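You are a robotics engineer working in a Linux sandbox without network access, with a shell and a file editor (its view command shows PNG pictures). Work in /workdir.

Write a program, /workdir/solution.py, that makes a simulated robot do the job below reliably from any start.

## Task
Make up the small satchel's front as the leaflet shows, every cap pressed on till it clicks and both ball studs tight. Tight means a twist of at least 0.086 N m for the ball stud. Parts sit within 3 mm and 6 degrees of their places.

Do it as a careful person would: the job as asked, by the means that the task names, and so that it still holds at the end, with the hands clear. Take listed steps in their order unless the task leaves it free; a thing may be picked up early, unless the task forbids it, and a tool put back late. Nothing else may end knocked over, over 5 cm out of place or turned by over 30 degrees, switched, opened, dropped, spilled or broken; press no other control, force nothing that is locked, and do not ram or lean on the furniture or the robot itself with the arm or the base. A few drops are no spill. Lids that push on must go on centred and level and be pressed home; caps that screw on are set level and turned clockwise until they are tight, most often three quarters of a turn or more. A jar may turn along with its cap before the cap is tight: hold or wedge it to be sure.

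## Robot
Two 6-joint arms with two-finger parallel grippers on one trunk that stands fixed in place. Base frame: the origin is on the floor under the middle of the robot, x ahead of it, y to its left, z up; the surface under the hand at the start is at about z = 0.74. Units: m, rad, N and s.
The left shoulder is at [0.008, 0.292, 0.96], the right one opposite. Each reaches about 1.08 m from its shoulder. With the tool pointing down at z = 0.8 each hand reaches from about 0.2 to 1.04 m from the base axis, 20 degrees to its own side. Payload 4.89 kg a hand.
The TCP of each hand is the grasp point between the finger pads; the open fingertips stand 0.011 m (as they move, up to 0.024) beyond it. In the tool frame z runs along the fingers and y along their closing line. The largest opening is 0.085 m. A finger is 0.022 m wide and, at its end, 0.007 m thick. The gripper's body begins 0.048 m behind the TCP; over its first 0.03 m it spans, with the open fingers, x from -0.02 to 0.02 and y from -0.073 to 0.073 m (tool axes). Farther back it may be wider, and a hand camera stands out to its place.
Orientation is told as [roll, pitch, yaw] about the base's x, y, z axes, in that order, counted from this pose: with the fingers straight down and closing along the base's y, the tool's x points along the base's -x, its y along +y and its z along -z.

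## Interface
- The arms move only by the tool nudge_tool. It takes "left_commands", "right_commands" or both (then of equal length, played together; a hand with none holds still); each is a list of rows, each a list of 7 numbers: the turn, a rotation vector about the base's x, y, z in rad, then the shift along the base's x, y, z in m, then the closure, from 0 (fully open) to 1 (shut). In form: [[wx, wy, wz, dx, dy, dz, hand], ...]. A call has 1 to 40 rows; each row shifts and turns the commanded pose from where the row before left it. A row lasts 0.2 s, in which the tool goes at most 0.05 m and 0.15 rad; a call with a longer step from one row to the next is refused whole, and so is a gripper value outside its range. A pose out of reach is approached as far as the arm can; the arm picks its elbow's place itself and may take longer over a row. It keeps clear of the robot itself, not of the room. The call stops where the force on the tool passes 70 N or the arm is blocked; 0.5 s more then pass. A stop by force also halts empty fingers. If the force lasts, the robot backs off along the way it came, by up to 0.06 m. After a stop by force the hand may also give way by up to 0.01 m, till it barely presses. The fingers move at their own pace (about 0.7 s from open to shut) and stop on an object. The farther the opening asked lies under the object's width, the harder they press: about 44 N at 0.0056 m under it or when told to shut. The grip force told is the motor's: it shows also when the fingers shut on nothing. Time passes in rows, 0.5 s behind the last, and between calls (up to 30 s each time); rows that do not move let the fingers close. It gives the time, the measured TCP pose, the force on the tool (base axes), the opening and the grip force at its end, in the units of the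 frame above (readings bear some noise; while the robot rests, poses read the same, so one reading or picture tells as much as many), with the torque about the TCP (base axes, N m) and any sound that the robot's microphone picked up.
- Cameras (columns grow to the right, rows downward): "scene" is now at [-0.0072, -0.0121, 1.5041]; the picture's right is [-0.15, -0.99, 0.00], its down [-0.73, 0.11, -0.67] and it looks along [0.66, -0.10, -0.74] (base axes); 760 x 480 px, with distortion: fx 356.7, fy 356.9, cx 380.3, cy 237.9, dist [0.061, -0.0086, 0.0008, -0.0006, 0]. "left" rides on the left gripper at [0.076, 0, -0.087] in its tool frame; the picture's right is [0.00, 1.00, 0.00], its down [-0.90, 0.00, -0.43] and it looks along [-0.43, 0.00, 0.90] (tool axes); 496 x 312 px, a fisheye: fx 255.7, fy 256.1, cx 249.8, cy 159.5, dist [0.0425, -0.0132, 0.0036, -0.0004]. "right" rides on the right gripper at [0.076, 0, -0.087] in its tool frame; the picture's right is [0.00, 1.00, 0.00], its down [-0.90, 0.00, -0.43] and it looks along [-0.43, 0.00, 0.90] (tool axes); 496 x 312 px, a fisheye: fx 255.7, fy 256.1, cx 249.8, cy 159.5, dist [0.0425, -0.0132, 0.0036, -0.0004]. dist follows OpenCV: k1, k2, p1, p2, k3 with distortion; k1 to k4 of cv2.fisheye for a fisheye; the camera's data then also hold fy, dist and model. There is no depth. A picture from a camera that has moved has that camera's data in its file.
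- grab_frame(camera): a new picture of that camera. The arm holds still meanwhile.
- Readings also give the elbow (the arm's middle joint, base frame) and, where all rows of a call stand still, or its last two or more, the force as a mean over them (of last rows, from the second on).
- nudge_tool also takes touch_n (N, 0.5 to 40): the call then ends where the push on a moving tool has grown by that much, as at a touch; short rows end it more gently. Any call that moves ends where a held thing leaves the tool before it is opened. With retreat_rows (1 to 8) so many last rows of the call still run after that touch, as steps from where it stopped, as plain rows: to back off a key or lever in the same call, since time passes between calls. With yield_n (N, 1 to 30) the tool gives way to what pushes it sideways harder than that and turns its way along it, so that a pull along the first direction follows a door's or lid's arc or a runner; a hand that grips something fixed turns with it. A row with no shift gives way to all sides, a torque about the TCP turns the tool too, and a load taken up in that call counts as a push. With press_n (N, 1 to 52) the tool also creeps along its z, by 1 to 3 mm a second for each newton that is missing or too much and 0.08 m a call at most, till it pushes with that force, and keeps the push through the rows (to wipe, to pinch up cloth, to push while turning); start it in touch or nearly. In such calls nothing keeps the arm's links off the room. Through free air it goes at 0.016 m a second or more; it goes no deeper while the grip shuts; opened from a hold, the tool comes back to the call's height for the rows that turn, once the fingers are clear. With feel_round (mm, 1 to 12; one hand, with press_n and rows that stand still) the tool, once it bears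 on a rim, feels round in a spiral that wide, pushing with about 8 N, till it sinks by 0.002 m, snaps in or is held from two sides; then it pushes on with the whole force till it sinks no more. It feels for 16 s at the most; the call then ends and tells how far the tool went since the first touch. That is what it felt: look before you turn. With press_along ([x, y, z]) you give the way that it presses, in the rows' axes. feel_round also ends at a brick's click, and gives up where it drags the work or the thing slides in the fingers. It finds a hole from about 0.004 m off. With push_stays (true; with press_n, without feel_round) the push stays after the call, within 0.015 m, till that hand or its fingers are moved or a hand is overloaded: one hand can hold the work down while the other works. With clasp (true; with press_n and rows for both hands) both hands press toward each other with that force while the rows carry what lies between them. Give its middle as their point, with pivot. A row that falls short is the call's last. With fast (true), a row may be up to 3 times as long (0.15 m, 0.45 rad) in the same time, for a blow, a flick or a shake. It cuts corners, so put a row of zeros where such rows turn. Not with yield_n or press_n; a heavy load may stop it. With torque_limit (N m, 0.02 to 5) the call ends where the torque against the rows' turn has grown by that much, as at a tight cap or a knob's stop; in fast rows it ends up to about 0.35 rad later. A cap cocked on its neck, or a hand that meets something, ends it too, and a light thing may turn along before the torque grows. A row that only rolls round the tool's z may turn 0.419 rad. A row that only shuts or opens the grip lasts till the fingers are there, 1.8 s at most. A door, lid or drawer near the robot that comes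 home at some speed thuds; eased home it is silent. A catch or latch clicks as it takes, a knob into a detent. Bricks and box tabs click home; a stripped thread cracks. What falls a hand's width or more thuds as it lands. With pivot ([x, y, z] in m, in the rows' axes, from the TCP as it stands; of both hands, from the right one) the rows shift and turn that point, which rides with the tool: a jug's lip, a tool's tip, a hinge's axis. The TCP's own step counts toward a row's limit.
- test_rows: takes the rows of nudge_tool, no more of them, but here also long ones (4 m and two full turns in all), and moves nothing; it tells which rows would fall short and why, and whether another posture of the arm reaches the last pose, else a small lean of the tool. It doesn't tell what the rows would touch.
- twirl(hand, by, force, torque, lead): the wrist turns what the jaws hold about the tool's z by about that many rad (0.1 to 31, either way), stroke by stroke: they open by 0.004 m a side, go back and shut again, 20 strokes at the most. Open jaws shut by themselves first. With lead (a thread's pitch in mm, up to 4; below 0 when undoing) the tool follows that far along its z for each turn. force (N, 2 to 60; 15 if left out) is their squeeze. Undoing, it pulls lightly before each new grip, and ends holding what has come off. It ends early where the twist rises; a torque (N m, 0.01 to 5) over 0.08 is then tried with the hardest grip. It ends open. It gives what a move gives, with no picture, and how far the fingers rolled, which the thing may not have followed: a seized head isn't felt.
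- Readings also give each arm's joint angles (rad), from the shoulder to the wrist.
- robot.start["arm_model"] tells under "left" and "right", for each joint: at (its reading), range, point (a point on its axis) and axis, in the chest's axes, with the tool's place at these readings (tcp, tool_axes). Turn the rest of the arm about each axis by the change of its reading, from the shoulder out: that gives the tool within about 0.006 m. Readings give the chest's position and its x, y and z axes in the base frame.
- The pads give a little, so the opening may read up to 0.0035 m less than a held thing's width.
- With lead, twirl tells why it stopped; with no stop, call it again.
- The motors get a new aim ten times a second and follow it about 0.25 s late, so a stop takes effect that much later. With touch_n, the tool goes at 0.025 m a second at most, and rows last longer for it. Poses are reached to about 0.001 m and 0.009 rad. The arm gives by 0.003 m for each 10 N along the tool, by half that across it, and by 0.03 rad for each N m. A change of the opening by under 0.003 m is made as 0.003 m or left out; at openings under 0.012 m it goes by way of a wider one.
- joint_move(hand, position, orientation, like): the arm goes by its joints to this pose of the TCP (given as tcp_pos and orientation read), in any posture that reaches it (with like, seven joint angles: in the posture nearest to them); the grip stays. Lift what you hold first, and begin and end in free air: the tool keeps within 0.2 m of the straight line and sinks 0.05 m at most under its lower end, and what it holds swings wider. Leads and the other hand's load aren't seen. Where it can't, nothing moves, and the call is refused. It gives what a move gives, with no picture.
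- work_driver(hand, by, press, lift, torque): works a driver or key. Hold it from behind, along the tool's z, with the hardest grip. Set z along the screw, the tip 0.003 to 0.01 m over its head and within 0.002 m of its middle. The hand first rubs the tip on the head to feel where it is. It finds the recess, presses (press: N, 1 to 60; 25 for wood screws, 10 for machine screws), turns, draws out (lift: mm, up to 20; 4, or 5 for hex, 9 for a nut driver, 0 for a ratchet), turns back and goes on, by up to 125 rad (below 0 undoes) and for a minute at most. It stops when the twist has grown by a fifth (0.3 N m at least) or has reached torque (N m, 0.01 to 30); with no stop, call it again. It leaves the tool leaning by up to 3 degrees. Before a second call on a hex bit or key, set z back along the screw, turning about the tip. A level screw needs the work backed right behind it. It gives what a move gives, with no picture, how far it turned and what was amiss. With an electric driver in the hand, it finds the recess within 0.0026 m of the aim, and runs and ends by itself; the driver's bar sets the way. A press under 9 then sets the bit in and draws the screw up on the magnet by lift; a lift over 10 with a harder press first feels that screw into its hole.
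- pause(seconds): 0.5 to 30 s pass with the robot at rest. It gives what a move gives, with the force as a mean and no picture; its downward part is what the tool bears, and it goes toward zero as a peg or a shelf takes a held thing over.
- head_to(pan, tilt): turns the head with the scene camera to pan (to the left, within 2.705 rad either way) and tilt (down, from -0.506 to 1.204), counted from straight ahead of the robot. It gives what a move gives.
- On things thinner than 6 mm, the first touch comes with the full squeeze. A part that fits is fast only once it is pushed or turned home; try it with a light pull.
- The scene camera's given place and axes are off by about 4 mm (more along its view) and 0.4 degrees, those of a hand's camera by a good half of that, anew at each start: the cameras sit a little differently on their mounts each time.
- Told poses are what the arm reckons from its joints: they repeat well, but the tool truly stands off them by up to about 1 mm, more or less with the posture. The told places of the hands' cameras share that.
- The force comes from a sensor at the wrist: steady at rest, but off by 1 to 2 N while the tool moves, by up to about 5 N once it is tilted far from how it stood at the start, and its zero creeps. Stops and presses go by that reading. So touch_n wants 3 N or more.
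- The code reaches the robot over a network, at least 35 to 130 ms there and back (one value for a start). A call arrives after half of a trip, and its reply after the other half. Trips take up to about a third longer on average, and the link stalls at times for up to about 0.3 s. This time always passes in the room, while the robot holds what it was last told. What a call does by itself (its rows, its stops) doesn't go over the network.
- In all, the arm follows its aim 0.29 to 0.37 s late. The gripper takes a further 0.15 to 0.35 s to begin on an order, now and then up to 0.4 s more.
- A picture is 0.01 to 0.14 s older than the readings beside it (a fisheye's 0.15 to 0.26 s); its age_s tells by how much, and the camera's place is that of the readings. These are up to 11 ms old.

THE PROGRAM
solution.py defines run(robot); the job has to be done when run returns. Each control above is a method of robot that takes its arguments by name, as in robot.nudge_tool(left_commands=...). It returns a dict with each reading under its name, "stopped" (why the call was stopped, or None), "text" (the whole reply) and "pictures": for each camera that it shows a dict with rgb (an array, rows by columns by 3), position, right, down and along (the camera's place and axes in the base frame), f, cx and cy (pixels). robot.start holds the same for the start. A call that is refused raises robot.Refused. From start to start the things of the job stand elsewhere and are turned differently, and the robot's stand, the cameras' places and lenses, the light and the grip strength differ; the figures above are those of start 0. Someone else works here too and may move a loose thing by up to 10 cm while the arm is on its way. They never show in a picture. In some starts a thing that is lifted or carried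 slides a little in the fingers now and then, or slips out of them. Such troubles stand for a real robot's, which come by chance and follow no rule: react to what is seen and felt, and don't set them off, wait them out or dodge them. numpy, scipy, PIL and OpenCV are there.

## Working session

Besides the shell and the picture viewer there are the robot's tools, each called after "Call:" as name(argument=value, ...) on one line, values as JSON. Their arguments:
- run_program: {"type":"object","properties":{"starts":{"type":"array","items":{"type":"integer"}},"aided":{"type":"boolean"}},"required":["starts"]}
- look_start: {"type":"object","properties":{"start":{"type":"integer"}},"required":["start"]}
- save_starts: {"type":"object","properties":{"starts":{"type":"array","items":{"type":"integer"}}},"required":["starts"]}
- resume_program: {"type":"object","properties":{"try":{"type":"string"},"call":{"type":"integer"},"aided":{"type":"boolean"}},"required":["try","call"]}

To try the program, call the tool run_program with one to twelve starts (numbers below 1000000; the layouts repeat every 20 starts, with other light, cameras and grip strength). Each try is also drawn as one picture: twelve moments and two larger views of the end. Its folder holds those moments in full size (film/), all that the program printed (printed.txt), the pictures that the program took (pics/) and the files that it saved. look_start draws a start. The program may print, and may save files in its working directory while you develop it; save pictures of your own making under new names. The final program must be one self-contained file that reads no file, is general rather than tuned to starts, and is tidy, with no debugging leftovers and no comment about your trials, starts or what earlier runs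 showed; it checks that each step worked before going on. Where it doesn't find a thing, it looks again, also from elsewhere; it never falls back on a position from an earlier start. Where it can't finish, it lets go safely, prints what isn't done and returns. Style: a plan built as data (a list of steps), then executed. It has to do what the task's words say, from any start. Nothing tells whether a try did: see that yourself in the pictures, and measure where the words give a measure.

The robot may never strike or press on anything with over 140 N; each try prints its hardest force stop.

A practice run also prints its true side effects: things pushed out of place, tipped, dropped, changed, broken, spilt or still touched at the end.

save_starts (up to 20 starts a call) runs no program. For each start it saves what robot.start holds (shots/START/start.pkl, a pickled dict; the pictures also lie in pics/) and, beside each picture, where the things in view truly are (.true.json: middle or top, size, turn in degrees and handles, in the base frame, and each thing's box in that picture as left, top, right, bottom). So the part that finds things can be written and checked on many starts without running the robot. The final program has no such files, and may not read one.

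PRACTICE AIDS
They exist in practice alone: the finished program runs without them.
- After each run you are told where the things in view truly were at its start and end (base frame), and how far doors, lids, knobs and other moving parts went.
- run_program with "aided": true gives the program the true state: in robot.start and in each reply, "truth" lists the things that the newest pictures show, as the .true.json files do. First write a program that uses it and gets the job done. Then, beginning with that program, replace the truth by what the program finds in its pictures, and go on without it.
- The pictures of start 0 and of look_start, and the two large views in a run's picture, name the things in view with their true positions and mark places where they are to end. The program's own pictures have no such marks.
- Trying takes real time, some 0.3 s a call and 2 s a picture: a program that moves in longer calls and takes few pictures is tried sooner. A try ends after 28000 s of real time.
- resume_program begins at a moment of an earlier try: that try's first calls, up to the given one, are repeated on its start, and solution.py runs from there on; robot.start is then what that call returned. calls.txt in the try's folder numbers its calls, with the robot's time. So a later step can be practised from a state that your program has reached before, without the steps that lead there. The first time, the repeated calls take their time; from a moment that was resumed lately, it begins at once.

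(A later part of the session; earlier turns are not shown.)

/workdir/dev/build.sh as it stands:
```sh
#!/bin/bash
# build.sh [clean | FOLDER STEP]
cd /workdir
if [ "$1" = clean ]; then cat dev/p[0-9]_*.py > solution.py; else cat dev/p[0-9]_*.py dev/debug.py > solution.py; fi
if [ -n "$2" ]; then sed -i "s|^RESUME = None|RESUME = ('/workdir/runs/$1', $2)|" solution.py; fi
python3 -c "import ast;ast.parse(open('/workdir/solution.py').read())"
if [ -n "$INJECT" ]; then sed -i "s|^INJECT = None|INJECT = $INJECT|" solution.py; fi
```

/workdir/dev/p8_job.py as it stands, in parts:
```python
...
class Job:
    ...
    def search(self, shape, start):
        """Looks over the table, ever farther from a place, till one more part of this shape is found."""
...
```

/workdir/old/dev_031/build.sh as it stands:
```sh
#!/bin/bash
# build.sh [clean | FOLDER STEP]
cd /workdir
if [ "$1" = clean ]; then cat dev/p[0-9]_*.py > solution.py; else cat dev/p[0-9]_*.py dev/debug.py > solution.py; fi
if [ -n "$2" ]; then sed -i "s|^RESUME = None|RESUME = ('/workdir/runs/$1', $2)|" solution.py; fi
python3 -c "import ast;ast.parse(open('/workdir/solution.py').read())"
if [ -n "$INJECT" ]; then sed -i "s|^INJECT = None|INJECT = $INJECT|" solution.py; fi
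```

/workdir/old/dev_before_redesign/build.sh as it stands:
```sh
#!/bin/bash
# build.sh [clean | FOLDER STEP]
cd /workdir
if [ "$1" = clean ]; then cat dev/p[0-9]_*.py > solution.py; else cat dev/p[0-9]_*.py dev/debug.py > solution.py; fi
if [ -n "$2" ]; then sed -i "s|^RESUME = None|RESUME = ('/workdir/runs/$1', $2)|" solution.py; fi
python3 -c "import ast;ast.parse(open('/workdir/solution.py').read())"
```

```bash
cd /workdir; sed -n 1,290p dev/p8_job.py
```

```text
# ---------------------------------------------------------------- the job

LAY, PRESS, SCREW, SQUARE = 'lay', 'press', 'screw', 'square'


@dataclass(frozen=True)
class Step:
    shape: Shape
    place: tuple  # of the part's origin in the satchel's frame, in mm
    action: str

    @property
    def seat(self):
        return frame(np.array(self.place) * MM)

    def __str__(self):
        return f'{self.action} the {self.shape.name} at {self.place[:2]} mm'


# The leaflet's steps, in its order. A tab hangs on one post, so its turn is checked before capping and at the end.
PLAN = [
    Step(FLAP, (0, 42.1, 4), LAY),
    Step(POCKET, (0, -40.1, 4), LAY),
    *[Step(RIVET_CAP, (x, -44.1, 4), PRESS) for x in (-89.2, 89.2)],
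    Step(BADGE, (0, 44.5, 8), LAY),
    Step(NOSE_CAP, (0, 27, 8), PRESS),
    *[Step(EYE_CAP, (x, 50, 8), PRESS) for x in (-15, 15)],
    *[Step(STRAP, (x, -2, 8), LAY) for x in (-54.1, 54.1)],
    *[Step(TAB, (x, 48.1, 8), LAY) for x in (-89.2, 89.2)],
    *[Step(RIVET_CAP, (x, 48.1, 8), PRESS) for x in (-54.1, 54.1)],
    *[Step(shape, (x, 48.1, 8), action) for x in (-89.2, 89.2)
      for shape, action in ((TAB, SQUARE), (RIVET_CAP, PRESS))],
    *[Step(CONCHO, (x, -44.1, 8), LAY) for x in (-54.1, 54.1)],
    *[Step(STUD, (x, -44.1, 12), SCREW) for x in (-54.1, 54.1)],
    *[Step(TAB, (x, 48.1, 8), SQUARE) for x in (-89.2, 89.2)],
]
PART_COUNTS = Counter(step.shape for step in PLAN if step.action != SQUARE)
TIGHTENING_TORQUE, TIGHT_ENOUGH = 0.16, 0.10
HOVER = 0.024  # how high over its seat a part is held while it and the satchel are measured
TRIES = 24


def is_tight(stopped):
    """Whether a twirl ended at the torque asked for, or with the fingers slipping at one that is enough."""
    slipping = re.search(r'at about ([0-9.]+) N m', stopped or '')
    return float(slipping[1]) >= TIGHT_ENOUGH if slipping else 'twist' in (stopped or '')


class Job:
    def __init__(self, robot):
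        self.robot, self.room = robot, Room()
        self.hands = [Hand(robot, 'left'), Hand(robot, 'right')]  # the one at work comes first
        self.load = None  # the part in the hand at work, with its pose in the hand's frame
        self.plan_in_hand = None  # the move for which that part was taken
        self.lost_at = None  # where the hand was when something went wrong
        self.pans = cycle((0.0, 0.4, -0.4))  # where the head looks next
        self.offsets = cycle(1.4 * MM * level((0, 0, 0), yaw)[:3, 0] for yaw in YAWS[[0, 8, 16, 12, 20, 4]])

    @property
    def hand(self):
        return self.hands[0]

    # ------------------------------------------------------------ getting about

    def travel(self, goal):
        """Takes the hand at work to a pose; an empty hand whose arm is stuck goes to its parking place instead."""
        hand = self.hand
        load = self.load.points[::3] if self.load else np.zeros((0, 3))
        try:
            corners = way_to(Space(self.room), hand, goal, load)
            hand.move(*corners)
            if corners[-1][2, 3] > goal[2, 3] + MM:
                hand.move(goal)
        except Blocked:
            self.room.failures.append((hand.side, goal))
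            if hand.shortfalls >= 3 and not self.load:
                hand.unwind(self.room.parking(hand.outward))
            raise

    def park(self):
        self.travel(self.room.parking(self.hand.outward))

    def use(self, hand):
        if hand is not self.hand:
            self.park()
            self.hands.reverse()

    def go_over(self, poses, gap, without):
        """Brings the handier hand just over the easiest of these poses, at this opening; gives that pose."""
        space = Space(self.room, without)
        hand, pose = min(((hand, pose) for hand in self.hands for pose in poses), key=lambda option:
                         space.rate(option[0], lifted(option[1], 2 * MM), gap) + 3 * (option[0] is not self.hand))
        self.use(hand)
        hand.ask_gap(gap)
        self.travel(lifted(pose, 0.012))
        hand.settle(lifted(pose, 0.012))
        return pose

    # ------------------------------------------------------------ looking

    def look(self):
        picture = self.hand.look()
        picture.screens += [(self.room.satchel, box) for box in SATCHEL_BOXES]
        return picture

    def views_of(self, point, height, count, hands):
        """Poses for looking at a point, for the one of the hands that sees it best; that hand takes over."""
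        space = Space(self.room)
        options = [(*viewpoints(space, hand, point, height, count), hand) for hand in hands]
        poses, _, hand = min(options, key=lambda option: option[1] + 0.5 * (option[2] is not self.hand)
                             + 2 * norm(point - option[2].base))
        if poses:
            self.use(hand)
        return poses[::-1] if yaw_of(self.hand.pose) > 0 else poses

    def pictures_of(self, point, height, count):
        pictures = []
        for pose in self.views_of(point, height, count, [self.hand] if self.load else self.hands):
            if not self.load:
                self.hand.ask_gap(FULL_GAP)
            with suppress(Blocked):
                self.travel(pose)
                pictures.append(self.check_load() if self.load else self.look())
        return pictures

    def wide_view(self, centre, half_size=0.23):
        return TopView(self.pictures_of(centre, 0.17, 3), centre, half_size)

    def turn_head(self):
        self.robot.head_to(pan=next(self.pans), tilt=0.85)

    def overview(self):
        """A view from the head that shows the satchel, and the satchel's rough pose."""
        for _ in range(4):
            data = self.robot.grab_frame(camera='scene')['pictures']['scene']
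            view = TopView([Picture(data, white_balance([data]))], (0.7, 0), (0.42, 0.72), 3 * MM)
            satchel = find_satchel(view)
            if satchel is not None:
                return view, satchel
            self.turn_head()
        raise GiveUp('the satchel is not to be seen')

    def calibrate(self, hand):
        snapshots = []
        for pose in self.views_of(self.room.satchel[:3, 3], 0.10, 3, [hand]):
            self.travel(pose)
            snapshots.append(hand.snapshot())
        if snapshots:
            hand.gains = white_balance(snapshots)
            pictures = [hand.develop(data) for data in snapshots]
            rough = find_satchel(TopView(pictures, self.room.satchel[:3, 3], 0.24), FAINT)
            if rough is not None:
                satchel = Thing(SATCHEL, hand.calibrate(pictures, rough))
                satchel = level_reading(satchel, [hand.develop(data) for data in snapshots])
                if satchel.score > SURE:
                    self.room.satchel = on_table(satchel.pose)
                    return
        self.turn_head()
        raise Trouble(f'the {hand.side} camera does not show the satchel')

    def view_board(self, centre, outward, half_size=0.23):
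        """A view of the board that is taken to lie about this place, and its corners or None."""
        for _ in range(2):
            view = self.wide_view(centre, half_size)
            board = find_board(view, self.room.satchel, outward) if view.pictures else None
            if board is None or norm(board.mean(0) - centre) < half_size - 0.18:
                break
            centre = board.mean(0)
        return view, board

    def survey(self):
        """Finds the satchel, the fixtures around it and the parts on the boards; sets up both hands' cameras."""
        room = self.room
        room.wall = find_wall(Picture(self.robot.start['pictures']['scene']))
        for hand in self.hands:
            hand.move(lifted(hand.pose, max(0, 0.95 - hand.pose[2, 3])), room.parking(hand.outward))
        overview, satchel = self.overview()
        room.leaflet, room.boards, room.loose = find_leaflet(overview.pictures[0], satchel[:3, 3]), [], []
        room.overview, room.satchel = overview, satchel
        for hand in list(self.hands):
            self.calibrate(hand)
            board = find_board(overview, room.satchel, hand.outward)
            centre = room.satchel[:3, 3] + (0, 0.29 * hand.outward, BOARD - FACE) if board is None else board.mean(0)
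            view, board = self.view_board(centre, hand.outward)
            room.boards += [] if board is None else [board]
            if view.pictures:
                room.leaflet = fit(LEAFLET, room.leaflet, view.pictures, [8, 8, 0, 0, 0, 15], FAR).pose
                room.note(room.laid_out(view))
        for thing in [thing for thing in room.loose if thing.shape is not STUD and not thing.on_stand]:
            self.inspect(thing)
        room.note_stands()
        room.satchel_home = room.satchel[:3, 3]
        return True

    def check_satchel(self, pictures):
        """Renews the satchel's pose, by little unless the pictures clearly ask for more; tells if they show it."""
        close, wide = (fit(SATCHEL, self.room.satchel, pictures, [2, 2, 0.3, 0, 0, 10], reaches)
                       for reaches in (NEAR[2:], NEAR))
        result = wide if wide.share > close.share + 0.05 else close
        if result.share > 0.3:
            self.room.satchel = on_table(result.pose)
        return result.share > 0.3

    def refind_satchel(self):
        """Seeks the satchel around its last place, and then from the head."""
        room = self.room
        view = self.wide_view(room.satchel[:3, 3], 0.28)
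        rough = find_satchel(view, FAIR) if view.pictures else None
        if rough is None:
            self.park()
            rough = self.overview()[1]
        room.satchel = min((rough, rough @ level((0, 0, 0), np.pi)), key=lambda pose: norm(pose - room.satchel))
        pictures = self.pictures_of(rough[:3, 3], 0.11, 2)
        if pictures:
            room.satchel = fit(SATCHEL, room.satchel, pictures, [8, 8, 0, 0, 0, 40], (14, 11, *FAR)).pose

    def follow_board(self, thing):
        """Looks whether the board that a part lay on has been moved, and the part with it."""
        room, parts = self.room, []
        for board in [board for board in room.boards if covers(board, thing.middle)]:
            view, corners = self.view_board(board.mean(0), np.sign(board[:, 1].mean() - room.satchel[1, 3]), 0.28)
            parts = [] if corners is None else room.shift_board(board, corners)
            for part in parts:
                part.pose = spotted(part, view.pictures).pose
        return thing in parts

    def inspect(self, thing):
        """Looks closely where a part is taken to lie, and notes what is seen there in its stead."""
        reach, room = thing.shape.reach, self.room
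        pictures = self.pictures_of(thing.middle, 0.07 + reach / 2, 3)
        if pictures:
            room.forget(thing)
            found = room.strays(TopView(pictures, thing.middle, 0.065 + reach), SURE, [thing])
            for seen in found:
                seen.inspected = True
            room.note(found)

    def search(self, shape, start):
        """Looks over the table, ever farther from a place, till one more part of this shape is found."""
        room, count = self.room, len(self.room.loose_of(shape))
        places = lattice((0.42, room.wall + 0.14, BOARD), (0.86, 0.45, BOARD), 0.22)
        for place in [np.r_[start[:2], BOARD], *sorted(places, key=lambda place: norm(place - start))]:
            view = self.wide_view(place)
            for thing in room.strays(view, FAINT)[:3] if view.pictures else ():
                self.inspect(thing)
                if len(room.loose_of(shape)) > count:
                    return

    def locate(self, shape):
        """Makes sure that a part of this shape is at hand; one that was just lost is sought first."""
        room = self.room
        for thing in room.loose_of(shape):
            if shape is STUD and not thing.inspected:
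                self.inspect(thing)
        if shape in room.missing and self.lost_at is not None:
            self.search(shape, self.lost_at)
        self.lost_at = None
        if not room.loose_of(shape):
            self.search(shape, room.satchel[:3, 3])
        if not room.loose_of(shape):
            raise GiveUp(f'no {shape.name} is to be found within reach')

    # ------------------------------------------------------------ handling a part

    def grip(self, move):
        """Shuts the fingers on a part where it lies; gives the part, with its pose in the hand's frame."""
        hand, thing, grasp, shape = move.hand, move.thing, move.grasp, move.thing.shape
        self.use(hand)
        hand.ask_gap(grasp.width + grasp.opening)
        over = lifted(thing.pose @ grasp.pose, 0.025)
        self.travel(over)
        seen = spotted(thing, [self.look()])
        if seen.score < FAIR:
            if not self.follow_board(thing):
                self.room.forget(thing)
                self.room.failures.append((hand.side, over))
            raise Trouble(f'the {shape.name} is not where it was')
        if isinstance(shape, Turned) and not thing.inspected and norm(seen.middle - thing.middle) > 3.5 * MM:
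            self.inspect(thing)
            raise Trouble(f'the {shape.name} is not quite where it was')
        self.room.forget(thing)
        goal = seen.pose @ grasp.pose
        hand.move(lifted(goal, 0.012))
        hand.settle(lifted(goal, 0.012), min(0.8 * MM, grasp.opening / 8))
        reached = any(hand.feel(lifted(goal, -grasp.spare), force) < grasp.spare + 1.5 * MM for force in (4, 6))
        if reached:
            hand.set_gap(max(0, grasp.width - (6 if isinstance(shape, Turned) else 4.5) * MM))
        if not (reached and hand.holds and -3.5 * MM < hand.gap - grasp.width < 2 * MM):
```

```bash
cd /workdir; sed -n 291,570p dev/p8_job.py
```

```text
            self.room.failures.append((hand.side, goal))
            raise Trouble(f'the fingers did not get round the {shape.name}')
        return Thing(shape, inverse(hand.pose) @ seen.pose)

    def pick(self, move):
        self.load, self.plan_in_hand = self.grip(move), move
        self.hand.move(lifted(self.hand.pose, 0.014), step=0.007)

    def check_load(self):
        """Looks how the part sits in the fingers; gives the picture, with the part as a screen.

        One picture doesn't tell how far a round part has slid down, so it has to be taken anew if it has moved.
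        """
        hand, load = self.hand, self.load
        picture = self.look()
        seen = held_reading(load, picture)
        slid = isinstance(load.shape, Turned) and abs(seen.pose[0, 3] - load.pose[0, 3]) > 1.2 * MM
        if slid or not hand.holds or seen.score < (FAINT if self.plan_in_hand.thing.inspected else FAIR):
            raise Trouble(f'the {load.shape.name} is not in the fingers as it was')
        load.pose = seen.pose
        picture.screens.append((hand.pose @ seen.pose, load.shape.box + [[-MM], [MM]]))
        return picture

    def let_go(self, rise=0.03):
        self.load = None
        self.hand.set_gap(self.hand.gap + RELEASE)
        self.hand.move(lifted(self.hand.pose, rise), step=0.015)

    def set_down(self, goal):
        """Lets the part in the hand go on the table, and looks how it comes to lie."""
        hand, part, pose = self.hand, Thing(self.load.shape, goal), goal @ inverse(self.load.pose)
        self.travel(lifted(pose, 0.015))
        hand.feel(lifted(pose, -4 * MM), step=4 * MM)
        self.load, self.lost_at = None, part.middle
        hand.set_gap(FULL_GAP)
        hand.move(hand.pose @ frame(0.04 * UP))
        self.room.loose.append(part)
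        self.inspect(part)

    def drag(self, drag):
        hand, thing = drag.hand, drag.thing
        self.use(hand)
        hand.ask_gap(0)
        self.travel(lifted(drag.pose, 0.02))
        self.room.failures.append((hand.side, drag.pose))
        hand.feel(lifted(drag.pose, -0.008))
        pressed = lifted(hand.pose, (-4.5 if thing.shape is SATCHEL else -2) * MM)
        hand.play(hand.rows([pressed, shifted(pressed, drag.way)], 5 * MM))
        hand.play(hand.rows([lifted(hand.pose, 0.035)]))
        thing.pose, self.lost_at = shifted(thing.pose, drag.way), thing.middle
        self.refind_satchel()
        for part in [thing] if thing in self.room.loose else [part for part in self.room.loose if part.inspected]:
            self.inspect(part)

    def free_hand(self):
        """Puts down or lets go of whatever a mishap has left in the fingers."""
        hand, move = self.hand, self.plan_in_hand
        if self.load and hand.holds:
            space, spot = Space(self.room), self.room.free_spots(None)[0]
            goals = releases(move.thing, move.grasp, spot, yaw_of(self.room.satchel), True)
            self.set_down(min(goals, key=lambda goal: goal[0] + space.rate(
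                hand, lifted(goal[1], 2 * MM) @ move.grasp.pose, move.grasp.width))[1])
        elif self.lost_at is not None and hand.closure > 0:
            self.let_go(max(0.01, 0.84 - hand.pose[2, 3]))

    # ------------------------------------------------------------ fitting a part

    def hover(self, seat):
        """Brings the part in the hand over a seat in the satchel's frame; gives the hand's pose that seats it."""
        hand, room = self.hand, self.room
        for _ in range(5):
            start = lifted(room.satchel @ seat, HOVER) @ inverse(self.load.pose)
            if norm(difference(start, hand.pose)[:2]) > 0.01:
                self.travel(start)
            else:
                hand.move(start, step=0.01)
            if not self.check_satchel([self.check_load()]):
                self.refind_satchel()
                continue
            goal = room.satchel @ seat @ inverse(self.load.pose)
            error = difference(lifted(goal, HOVER), hand.pose)
            if norm(error[:2]) < 2.5 * MM and norm(error[3:]) < 0.04:
                return goal
        raise Trouble(f'the {self.load.shape.name} does not come to rest over its seat')

    def put_on(self, step, seat):
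        """Lowers the part in the hand over its posts; after a miss they are measured anew, then felt for."""
        hand = self.hand
        height, slack = {LAY: (0.020, 4.5 * MM), PRESS: (0.011, 5 * MM), SCREW: (0.013, 6.5 * MM)}[step.action]
        for misses in range(5):
            if misses == 1:
                self.refind_satchel()
            goal = shifted(self.hover(seat), next(self.offsets) if misses > 1 else np.zeros(3))
            hand.move(lifted(goal, height), step=0.007)
            hand.settle(lifted(goal, height), turn=0.005 if isinstance(step.shape, Plate) else 0.012)
            if any(hand.feel(lifted(goal, -MM), force) < slack + 0.3 * MM * misses or hand.heard_snap
                   for force in (4, 7)):
                self.load = None  # it is on its posts now, and mustn't be lifted after a mishap
                return
            hand.move(lifted(hand.pose, HOVER), step=0.007)
        raise Trouble(f'the {step.shape.name} does not go over its posts')

    def push(self, force):
        self.hand.feel(lifted(self.hand.pose, -0.014), force, 1.2 * MM)

    def fit_part(self, step, move):
        """Takes a part to its seat, and there begins to fasten it while it is still held."""
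        hand = move.hand
        self.pick(move)
        hand.heard_snap = False
        self.put_on(step, inverse(self.room.satchel) @ move.goal)
        if step.action == PRESS and abs(move.grasp.lean) < 15:
            self.push(15)
        if step.action == SCREW:
            hand.play([[0, 0, -0.2, 0, 0, 0, hand.closure]] * 8, press_n=5)
        self.let_go()
        self.room.loose.append(Thing(step.shape, self.room.satchel @ step.seat))

    def press_home(self, part):
        """Presses a cap that sits on its post with the shut fingertips, unless it has clicked already."""
        if any(hand.heard_snap for hand in self.hands):
            return
        top = carry(part.pose, UP * (part.shape.height + finger_reach(0)))
        pose = self.go_over([level(top, yaw) for yaw in YAWS], 0, part)
        self.hand.feel(pose)
        self.push(22)
        self.hand.ask_gap(0.03)
        self.hand.move(lifted(pose, 0.025), step=0.015)
        if not self.hand.heard_snap:
            raise Trouble(f'the {part.shape.name} did not click')

    def screw_tight(self, step, part):
        """Turns a stud that sits on its post till it has twice met the tightening torque."""
        gap, met = 2 * STUD.radius + 8 * MM, 0
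        home = level((self.room.satchel @ step.seat)[:3, 3] + UP * (finger_reach(gap) + 1.5 * MM), 0.5)
        pose = lifted(self.go_over([home], gap, part), 5 * MM)
        hand = self.hand
        for _ in range(10):
            hand.move(pose)
            hand.settle(pose)
            stopped = hand.note(self.robot.twirl(hand=hand.side, by=12, force=20, torque=TIGHTENING_TORQUE, lead=0.8))
            hand.ask_gap(gap)
            met += is_tight(stopped)
            if met == 2 or 'hold nothing' in (stopped or ''):
                break
            pose = lifted(home, max(0, hand.pose[2, 3] - home[2, 3]))
        hand.move(lifted(hand.pose, 0.03), step=0.015)
        if met < 2:
            raise Trouble('the ball stud does not get tight')

    def lies_on_seat(self, step, thing, rise):
        error = difference(thing.pose, self.room.satchel @ step.seat)
        turn = norm(error[3:]) if isinstance(step.shape, Plate) else tilt_of(thing.pose)
        return norm(error[:2]) < 3 * MM and -3 * MM < error[2] < rise and turn < 0.1

    def confirm(self, step):
        """Looks whether the part lies on its seat."""
        picture = self.look()
        self.check_satchel([picture])
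        spread = [2, 2, 1, 15, 15, 40] if isinstance(step.shape, Plate) else [2, 2, 1, 0, 0, 0]
        seen = judged(step.shape, self.room.satchel @ step.seat, [picture], spread)
        if seen.score < FAIR or not self.lies_on_seat(step, seen, 2.5 * MM):
            raise Trouble(f'the {step.shape.name} is not seen on its seat')

    # ------------------------------------------------------------ doing a step

    def choose(self, step):
        """What to do next to bring a part to the step's seat; a part that has been astray goes first."""
        room, hands, things = self.room, self.hands, self.room.loose_of(step.shape)
        for astray in (True, False):
            group = [thing for thing in things if thing.inspected == astray]
            choice = (cheapest(topple(room, hands, thing) for thing in group if thing.on_edge)
                      or cheapest(next_move(room, hands, thing, step.seat) for thing in group)
                      or cheapest(clear_neighbour(room, hands, thing) for thing in group)
                      or cheapest(drag_free(room, hands, thing) for thing in group)
                      or cheapest(drag_satchel(room, hands, thing) for thing in group))
            if choice:
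                return choice
        for thing in things:
            room.forget(thing)
            room.doubted.append(thing)
        raise Trouble(f'no {step.shape.name} lies where a hand can take it')

    def seated(self, step):
        """The loose part that already sits on the step's posts, or None."""
        rise = (7 if step.action == SCREW else 2.5) * MM
        return next((thing for thing in self.room.loose_of(step.shape) if self.lies_on_seat(step, thing, rise)), None)

    def attempt(self, step):
        """Brings a part one move nearer to its place; tells whether that finished the step."""
        self.free_hand()
        self.locate(step.shape)
        if not self.seated(step):
            choice = self.choose(step)
            if isinstance(choice, Drag):
                self.drag(choice)
                return False
            if not choice.final:
                self.pick(choice)
                self.set_down(choice.goal)
                return False
            self.fit_part(step, choice)
        part = self.seated(step)
        try:
            if step.action == PRESS:
                self.press_home(part)
            if step.action == SCREW:
                self.screw_tight(step, part)
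            if not part.inspected:
                self.confirm(step)
        finally:
            self.room.forget(part)
        self.room.fitted.append((step.shape, step.seat))
        return True

    def square(self, step):
        """Tells whether a fitted part lies straight; if not, turns it about its post."""
        room = self.room
        self.free_hand()
        self.lost_at = None
        pictures = self.pictures_of((room.satchel @ step.seat)[:3, 3], 0.09, 2)
        if not (pictures and self.check_satchel(pictures)):
            self.refind_satchel()
            return False
        for picture in pictures:
            picture.screens += [(cap.pose, cap.shape.box) for cap in room.on_satchel() if cap.shape is RIVET_CAP]
        seat = room.satchel @ step.seat
        seen = best(judged(step.shape, seat @ level((0, 0, 0), yaw), pictures, [1, 1, 0.5, 0, 0, 150]) for yaw in YAWS)
        if seen.score < FAIR:
            raise Trouble(f'the {step.shape.name} is not seen on its post')
        if norm(difference(seen.pose, seat)[3:]) < np.radians(3.5):
            return True
        without = copy(room)
        without.fitted = [(shape, at) for shape, at in room.fitted
                          if shape is not step.shape or norm(at - step.seat) > MM]
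        move = next_move(without, self.hands, seen, step.seat)
        if not (move and move.final):
            raise Trouble(f'no hand can turn the {step.shape.name}')
        held = self.grip(move)
        self.hand.play(self.hand.rows([move.goal @ inverse(held.pose)]), torque_limit=0.6)
        self.let_go()
        return False

    def persist(self, what, attempt):
        """Repeats an attempt till it tells that it is done."""
        for _ in range(TRIES):
            try:
                if attempt():
                    return
            except (Trouble, self.robot.Refused) as trouble:
                print(f'{trouble}; trying again')
                self.lost_at = self.hand.pose[:3, 3]
        raise GiveUp(f'could not {what}')

    def do(self, step):
        for hand in self.hands:
            hand.heard_snap = False
        self.persist(step, lambda: self.square(step) if step.action == SQUARE else self.attempt(step))

    def clear_hands(self):
        if self.room.satchel is not None:
            for action in (self.free_hand, self.park):
                with suppress(Trouble, GiveUp, self.robot.Refused):
                    action()


def run(robot):
    job, steps = Job(robot), list(PLAN)
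    try:
        job.persist('survey the table', job.survey)
        while steps:
            job.do(steps[0])
            steps.pop(0)
    except GiveUp as reason:
        print(f'Stopped: {reason}. Not done: ' + '; '.join(map(str, steps)))
    job.clear_hands()
```

```bash
cd /workdir; python3 - <<'E'
import re
rows=[]
for l in open('/tmp/h0.txt').readlines()+open('/tmp/h1.txt').readlines():
    m=re.search(r'(\S+) (\d+) (.*) feel (\S+) score (\S+) d \[(.*)\]',l)
    d=[float(x) for x in m[6].split()]
    rows.append((m[1],m[2],m[3],float(m[4]),float(m[5]),d))
for r in sorted(rows,key=lambda r:r[4])[:14]: print(r)
print()
for r in sorted([r for r in rows if 'cap' in r[2] or 'stud' in r[2] or 'concho' in r[2]],key=lambda r:-abs(r[5][0]))[:14]: print(r)
E
grep -n "FAINT\|FAIR\|SURE" dev/p3_vision.py dev/p4_find.py | head
```

```text
('030_start62', '73', 'rivet cap', nan, 0.13, [-2.2, 0.2, -0.0])
('029_start56', '57', 'ring tab', nan, 0.2, [1.1, 0.3, -0.1])
('030_start62', '133', 'ball stud', 12.0, 0.28, [-0.0, 0.3, -0.0])
('029_start49', '54', 'rivet cap', 2.2, 0.3, [0.6, -0.2, 0.0])
('029_start47', '99', 'ball stud', 12.1, 0.3, [-7.2, -0.2, -0.0])
('030_start68', '84', 'rivet cap', 4.5, 0.32, [0.6, -0.0, 0.0])
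('030_start59', '64', 'rivet cap', 2.7, 0.33, [0.6, 0.0, 0.0])
('030_start65', '60', 'rivet cap', 5.4, 0.34, [0.7, 0.7, 0.0])
('029_start47', '55', 'rivet cap', 2.4, 0.34, [-0.1, -0.6, 0.0])
('030_start65', '57', 'rivet cap', 2.3, 0.34, [0.5, -0.1, 0.0])
('030_start68', '56', 'rivet cap', 2.7, 0.34, [0.4, 0.6, 0.0])
('029_start49', '79', 'ball stud', 4.5, 0.35, [-1.6, 0.0, -0.0])
('029_start49', '51', 'rivet cap', 2.2, 0.37, [0.5, 0.2, 0.0])
('029_start50', '88', 'rivet cap', 2.8, 0.37, [-0.4, 0.4, -0.0])

('029_start47', '99', 'ball stud', 12.1, 0.3, [-7.2, -0.2, -0.0])
('030_start68', '69', 'rivet cap', 1.2, 0.41, [4.3, -0.1, 0.0])
('030_start65', '82', 'silver concho', 1.5, 0.49, [2.5, -0.2, 0.0])
('030_start62', '73', 'rivet cap', nan, 0.13, [-2.2, 0.2, -0.0])
('029_start49', '79', 'ball stud', 4.5, 0.35, [-1.6, 0.0, -0.0])
('030_start58', '134', 'ball stud', 2.6, 0.45, [1.2, 0.2, 0.0])
('030_start62', '122', 'ball stud', 6.0, 0.59, [1.2, -0.2, 0.0])
('029_start51', '24', 'rivet cap', 1.6, 0.55, [1.1, -0.6, 0.0])
('030_start65', '71', 'rivet cap', 2.8, 0.54, [1.1, -1.0, 0.0])
('030_start67', '36', 'eye cap', 2.6, 0.63, [-0.8, -0.5, 0.0])
('030_start67', '64', 'rivet cap', 2.2, 0.48, [0.8, -0.2, 0.0])
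('029_start56', '72', 'rivet cap', 2.1, 0.57, [0.8, 0.1, 0.0])
('030_start66', '51', 'rivet cap', 2.4, 0.57, [0.8, -0.2, 0.0])
('029_start47', '52', 'rivet cap', 2.1, 0.51, [0.7, 0.2, 0.0])
dev/p4_find.py:6:FAINT, FAIR, SURE = 0.12, 0.25, 0.36
dev/p4_find.py:247:        if astray and things and best(things).score < (SURE if shape.socket else 0.5):
```

```bash
cd /workdir; cat dev/p1_geometry.py dev/p5_hand.py
```

```text
import re
from collections import Counter
from contextlib import suppress
from copy import copy
from dataclasses import dataclass
from functools import lru_cache
from itertools import cycle, product

import cv2
import numpy as np
from scipy.spatial.transform import Rotation

MM = 1e-3
UP = np.array([0.0, 0.0, 1.0])


# ---------------------------------------------------------------- poses

def frame(position=(0, 0, 0), turn=(0, 0, 0)):
    """A 4 x 4 pose from a position and a rotation vector."""
    pose = np.eye(4)
    pose[:3, :3] = cv2.Rodrigues(np.array(turn, float))[0]
    pose[:3, 3] = position
    return pose


def level(position, yaw=0.0):
    return frame(position, (0, 0, yaw))


def inverse(pose):
    return np.linalg.inv(pose)


def carry(pose, points):
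    return np.asarray(points, float) @ pose[:3, :3].T + pose[:3, 3]


def shifted(pose, by):
    return frame(by) @ pose


def lifted(pose, height):
    return shifted(pose, (0, 0, height))


def varied(pose, change):
    """The pose shifted by change[:3] and turned in place by change[3:], in the outer axes."""
    result = frame(turn=change[3:6]) @ pose
    result[:3, 3] = pose[:3, 3] + change[:3]
    return result


def difference(pose, start):
    """The change that takes start to pose; the counterpart of varied."""
    turn = Rotation.from_matrix(pose[:3, :3] @ start[:3, :3].T).as_rotvec()
    return np.r_[pose[:3, 3] - start[:3, 3], turn]


def yaw_of(pose):
    """The turn about the vertical, told by the y axis, so that a lean about that axis doesn't change it."""
    return np.arctan2(-pose[0, 1], pose[1, 1])


def glide(start, end, step, turn):
    """Even steps from one pose to another, with the yaw and the lean changing apart."""
    ends = np.array([np.r_[pose[:3, 3], yaw_of(pose), difference(pose, level((0, 0, 0), yaw_of(pose)))[3:]
                           @ level((0, 0, 0), yaw_of(pose))[:3, :3]] for pose in (start, end)])
    change = ends[1] - ends[0]
    count = max(1, int(np.ceil(max(norm(change[:3]) / step, norm(change[3:]) / turn))))
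    return [level(at[:3], at[3]) @ frame(turn=at[4:]) for at in np.linspace(*ends, count + 1)[1:]]


def tilt_of(pose):
    return np.arccos(np.clip(pose[2, 2], -1, 1))


def leaning(degrees):
    return frame(turn=(0, np.radians(degrees), 0))


def wrap(angle):
    return (angle + np.pi) % (2 * np.pi) - np.pi


def norm(vector):
    return float(np.linalg.norm(vector))


def unit(vectors):
    return vectors / (np.linalg.norm(vectors, axis=-1, keepdims=True) + 1e-12)


def covers(outline, point):
    """Whether a level outline has the point over or under it."""
    return cv2.pointPolygonTest(outline[:, :2].astype(np.float32), tuple(point[:2].tolist()), False) >= 0


def lattice(low, high, spacing):
    """Evenly spaced points that fill a box, its faces included."""
    axes = [np.linspace(a, b, 1 + int(np.ceil((b - a) / spacing))) for a, b in zip(low, high)]
    return np.stack(np.meshgrid(*axes, indexing='ij'), -1).reshape(-1, len(axes))


# ---------------------------------------------------------------- moving a hand

class Trouble(Exception):
    """Something didn't go as it should; it can be tried again."""


class Blocked(Trouble):
    """An arm doesn't get to where it is to go."""


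class GiveUp(Exception):
    """The job can't be finished."""


class Hand:
    """One arm. Its pose is reckoned in the frame that its own camera sees."""

    HOUSING = WRIST_RADIUS * unit(lattice((-1, -1, -1), (1, 1, 1), 1))

    def __init__(self, robot, side):
        self.robot, self.side, self.outward = robot, side, 1 if side == 'left' else -1
        self.base = np.array([0.06, 0.42 * self.outward, 0.96])
        self.mount, self.gains, self.rise, self.offset = CAMERA_MOUNT, np.ones(3), 0.0, np.zeros(3)
        self.heard_snap, self.shortfalls = False, 0
        self.note(robot.start)
        self.closure = 0.0

    def note(self, reply):
        self.told = np.array(reply[f'{self.side}_tcp_pos'])
        self.pose = frame(self.told + self.offset,
                          Rotation.from_euler('xyz', reply[f'{self.side}_orientation']).as_rotvec())
        self.gap, self.grip = reply[f'{self.side}_finger_gap'], reply[f'{self.side}_grasp_force']
        self.heard_snap |= any(line.startswith('heard') and 'snap' in line
                               for line in reply.get('text', '').splitlines())
        return reply.get('stopped')

    def posture(self, pose):
        """For a pose of the hand: points on the wrist's housings, the arm's stretch, and whether it can be taken."""
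        wrist = pose[:3, 3] + WRIST * pose[:3, 2]
        x, y, _ = wrist - self.base
        azimuth = np.arctan2(y, x) + self.outward * np.arcsin(min(1, 0.134 / np.hypot(x, y)))
        across = np.array([-np.sin(azimuth), np.cos(azimuth), 0])
        back = unit(np.cross(pose[:3, 2], across))
        joints = wrist + np.array([0 * back, 0.1 * back, 0.1 * back + 0.127 * self.outward * across])
        roll = np.arctan2(back @ pose[:3, 1], -back @ pose[:3, 0])
        possible = (abs(roll) < 2.75 and abs(yaw_of(pose)) < 2.6 and abs(across @ pose[:3, 2]) < 0.88
                    and abs(pose[2, 1]) < 0.55 and tilt_of(pose) < 1.6 and norm(wrist[:2]) > 0.25)
        return (joints[:, None] + self.HOUSING).reshape(-1, 3), norm(joints[2] - self.base), possible

    def rows(self, poses, step=None):
        """Rows through these poses, with a halt at each; climbs and descents go at half speed."""
        rows = []
        for start, end in zip([self.pose, *poses], poses):
            way = difference(end, start)
            if norm(way) > 1e-6:
                path = [start, *glide(start, end, step or (0.02 if abs(way[2]) > norm(way[:2]) else 0.04), 0.14)]
                changes = [difference(after, before) for before, after in zip(path, path[1:])]
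                rows += [[*change[3:].tolist(), *change[:3].tolist(), self.closure] for change in changes]
                rows += self.still(1)
        return rows

    def still(self, count):
        return [[0.0] * 6 + [self.closure]] * count

    def play(self, rows, **options):
        """Plays rows; gives the reason if they were stopped."""
        for first in range(0, len(rows), 40):
            stopped = self.note(self.robot.nudge_tool(**{f'{self.side}_commands': rows[first:first + 40]}, **options))
            if stopped and 'left the tool' in stopped:
                raise Trouble(f'a part slipped from the {self.side} hand')
            if stopped:
                return stopped
        return None

    def move(self, *poses, step=None):
        stopped = self.play(self.rows(poses, step))
        error = difference(poses[-1], self.pose)
        short = norm(error[:3]) > 0.008 or norm(error[3:]) > 0.08
        self.shortfalls = self.shortfalls + 1 if short and not stopped else 0
        if stopped or short:
            raise Blocked(f'the {self.side} arm fell short of its goal')

    def unwind(self, pose):
        """Goes by the joints to a pose with the fingers straight down, in the posture that the arm began with."""
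        self.shortfalls = 0
        self.note(self.robot.joint_move(hand=self.side, position=pose[:3, 3].tolist(), orientation=[0.0, 0.0, 0.0],
                                        like=list(self.robot.start[f'{self.side}_joint angles'])))

    def feel(self, goal, force=4.0, step=2 * MM):
        """Goes toward the goal till it touches something; gives how high above the goal it ends."""
        self.play(self.rows([goal], step), touch_n=force)
        return self.pose[2, 3] - goal[2, 3]

    def settle(self, target, shift=0.4 * MM, turn=0.012):
        """Corrects the pose by way of small detours, since the arm ignores very small steps."""
        for _ in range(5):
            error = difference(target, self.pose)
            turned = max(abs(error[5]), norm(error[3:5]) / 2) > turn
            if not turned and norm(error[:2]) < shift and abs(error[2]) < 2.5 * shift:
                return
            goal = target if turned else shifted(self.pose, error[:3])
            self.move(varied(goal, np.array([0, 0, 0.003, 0, 0, 0.02 * turned])), goal)

    def ask_gap(self, gap):
        """Sets the opening for the rows to come."""
        self.closure = float(np.clip(1 - gap / FULL_GAP, 0, 1))

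    def set_gap(self, gap):
        self.ask_gap(gap)
        self.play(self.still(2))

    @property
    def holds(self):
        return self.closure > 0 and self.grip > 8 and self.gap > FULL_GAP * (1 - self.closure) + 1.5 * MM

    def snapshot(self):
        return self.robot.grab_frame(camera=self.side)['pictures'][self.side]

    def develop(self, data):
        """The Picture of a snapshot that was taken at the present opening."""
        picture = Picture(data, self.gains)
        picture.hand = lifted(picture.pose @ inverse(CAMERA_MOUNT), self.rise)
        picture.pose = picture.hand @ self.mount
        picture.screens = [(picture.hand, box) for box in hand_boxes(self.gap)]
        return picture

    def look(self):
        picture = self.develop(self.snapshot())
        self.pose, self.offset = picture.hand, picture.hand[:3, 3] - self.told
        return picture

    def calibrate(self, pictures, satchel):
        """Finds the camera's mount from views of the satchel and the open fingers; gives the satchel's pose."""
        sights = [(picture, SATCHEL, lambda change, hand=picture.hand:
                   inverse(hand @ varied(CAMERA_MOUNT, change[:6])) @ varied(satchel, change[6:]))
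                  for picture in pictures]
        sights += [(picture, Pads(), lambda change: inverse(varied(CAMERA_MOUNT, change[:6]))) for picture in pictures]
        spread = np.array([3, 3, 3, 6, 6, 6, 6, 6, 3, 0, 0, 40]) * MM
        change = align(sights, spread, FAR)[0]
        satchel = varied(satchel, change[6:])
        self.mount, self.rise = varied(CAMERA_MOUNT, change[:6]), self.rise + FACE - satchel[2, 3]
        return on_table(satchel)
```

```bash
cd /workdir; mkdir -p old/dev_033; cp dev/p[0-9]_*.py old/dev_033/; dev/build.sh clean; awk 'length>120' solution.py; grep -n -i "debug\|pickle\|open(\|start [0-9]\|trial\|/workdir" solution.py; python3 -m pyflakes solution.py 2>/dev/null | head; python3 -c "import solution" && echo ok; rm -rf __pycache__; wc -l solution.py
```

```text
ok
2067 solution.py
```

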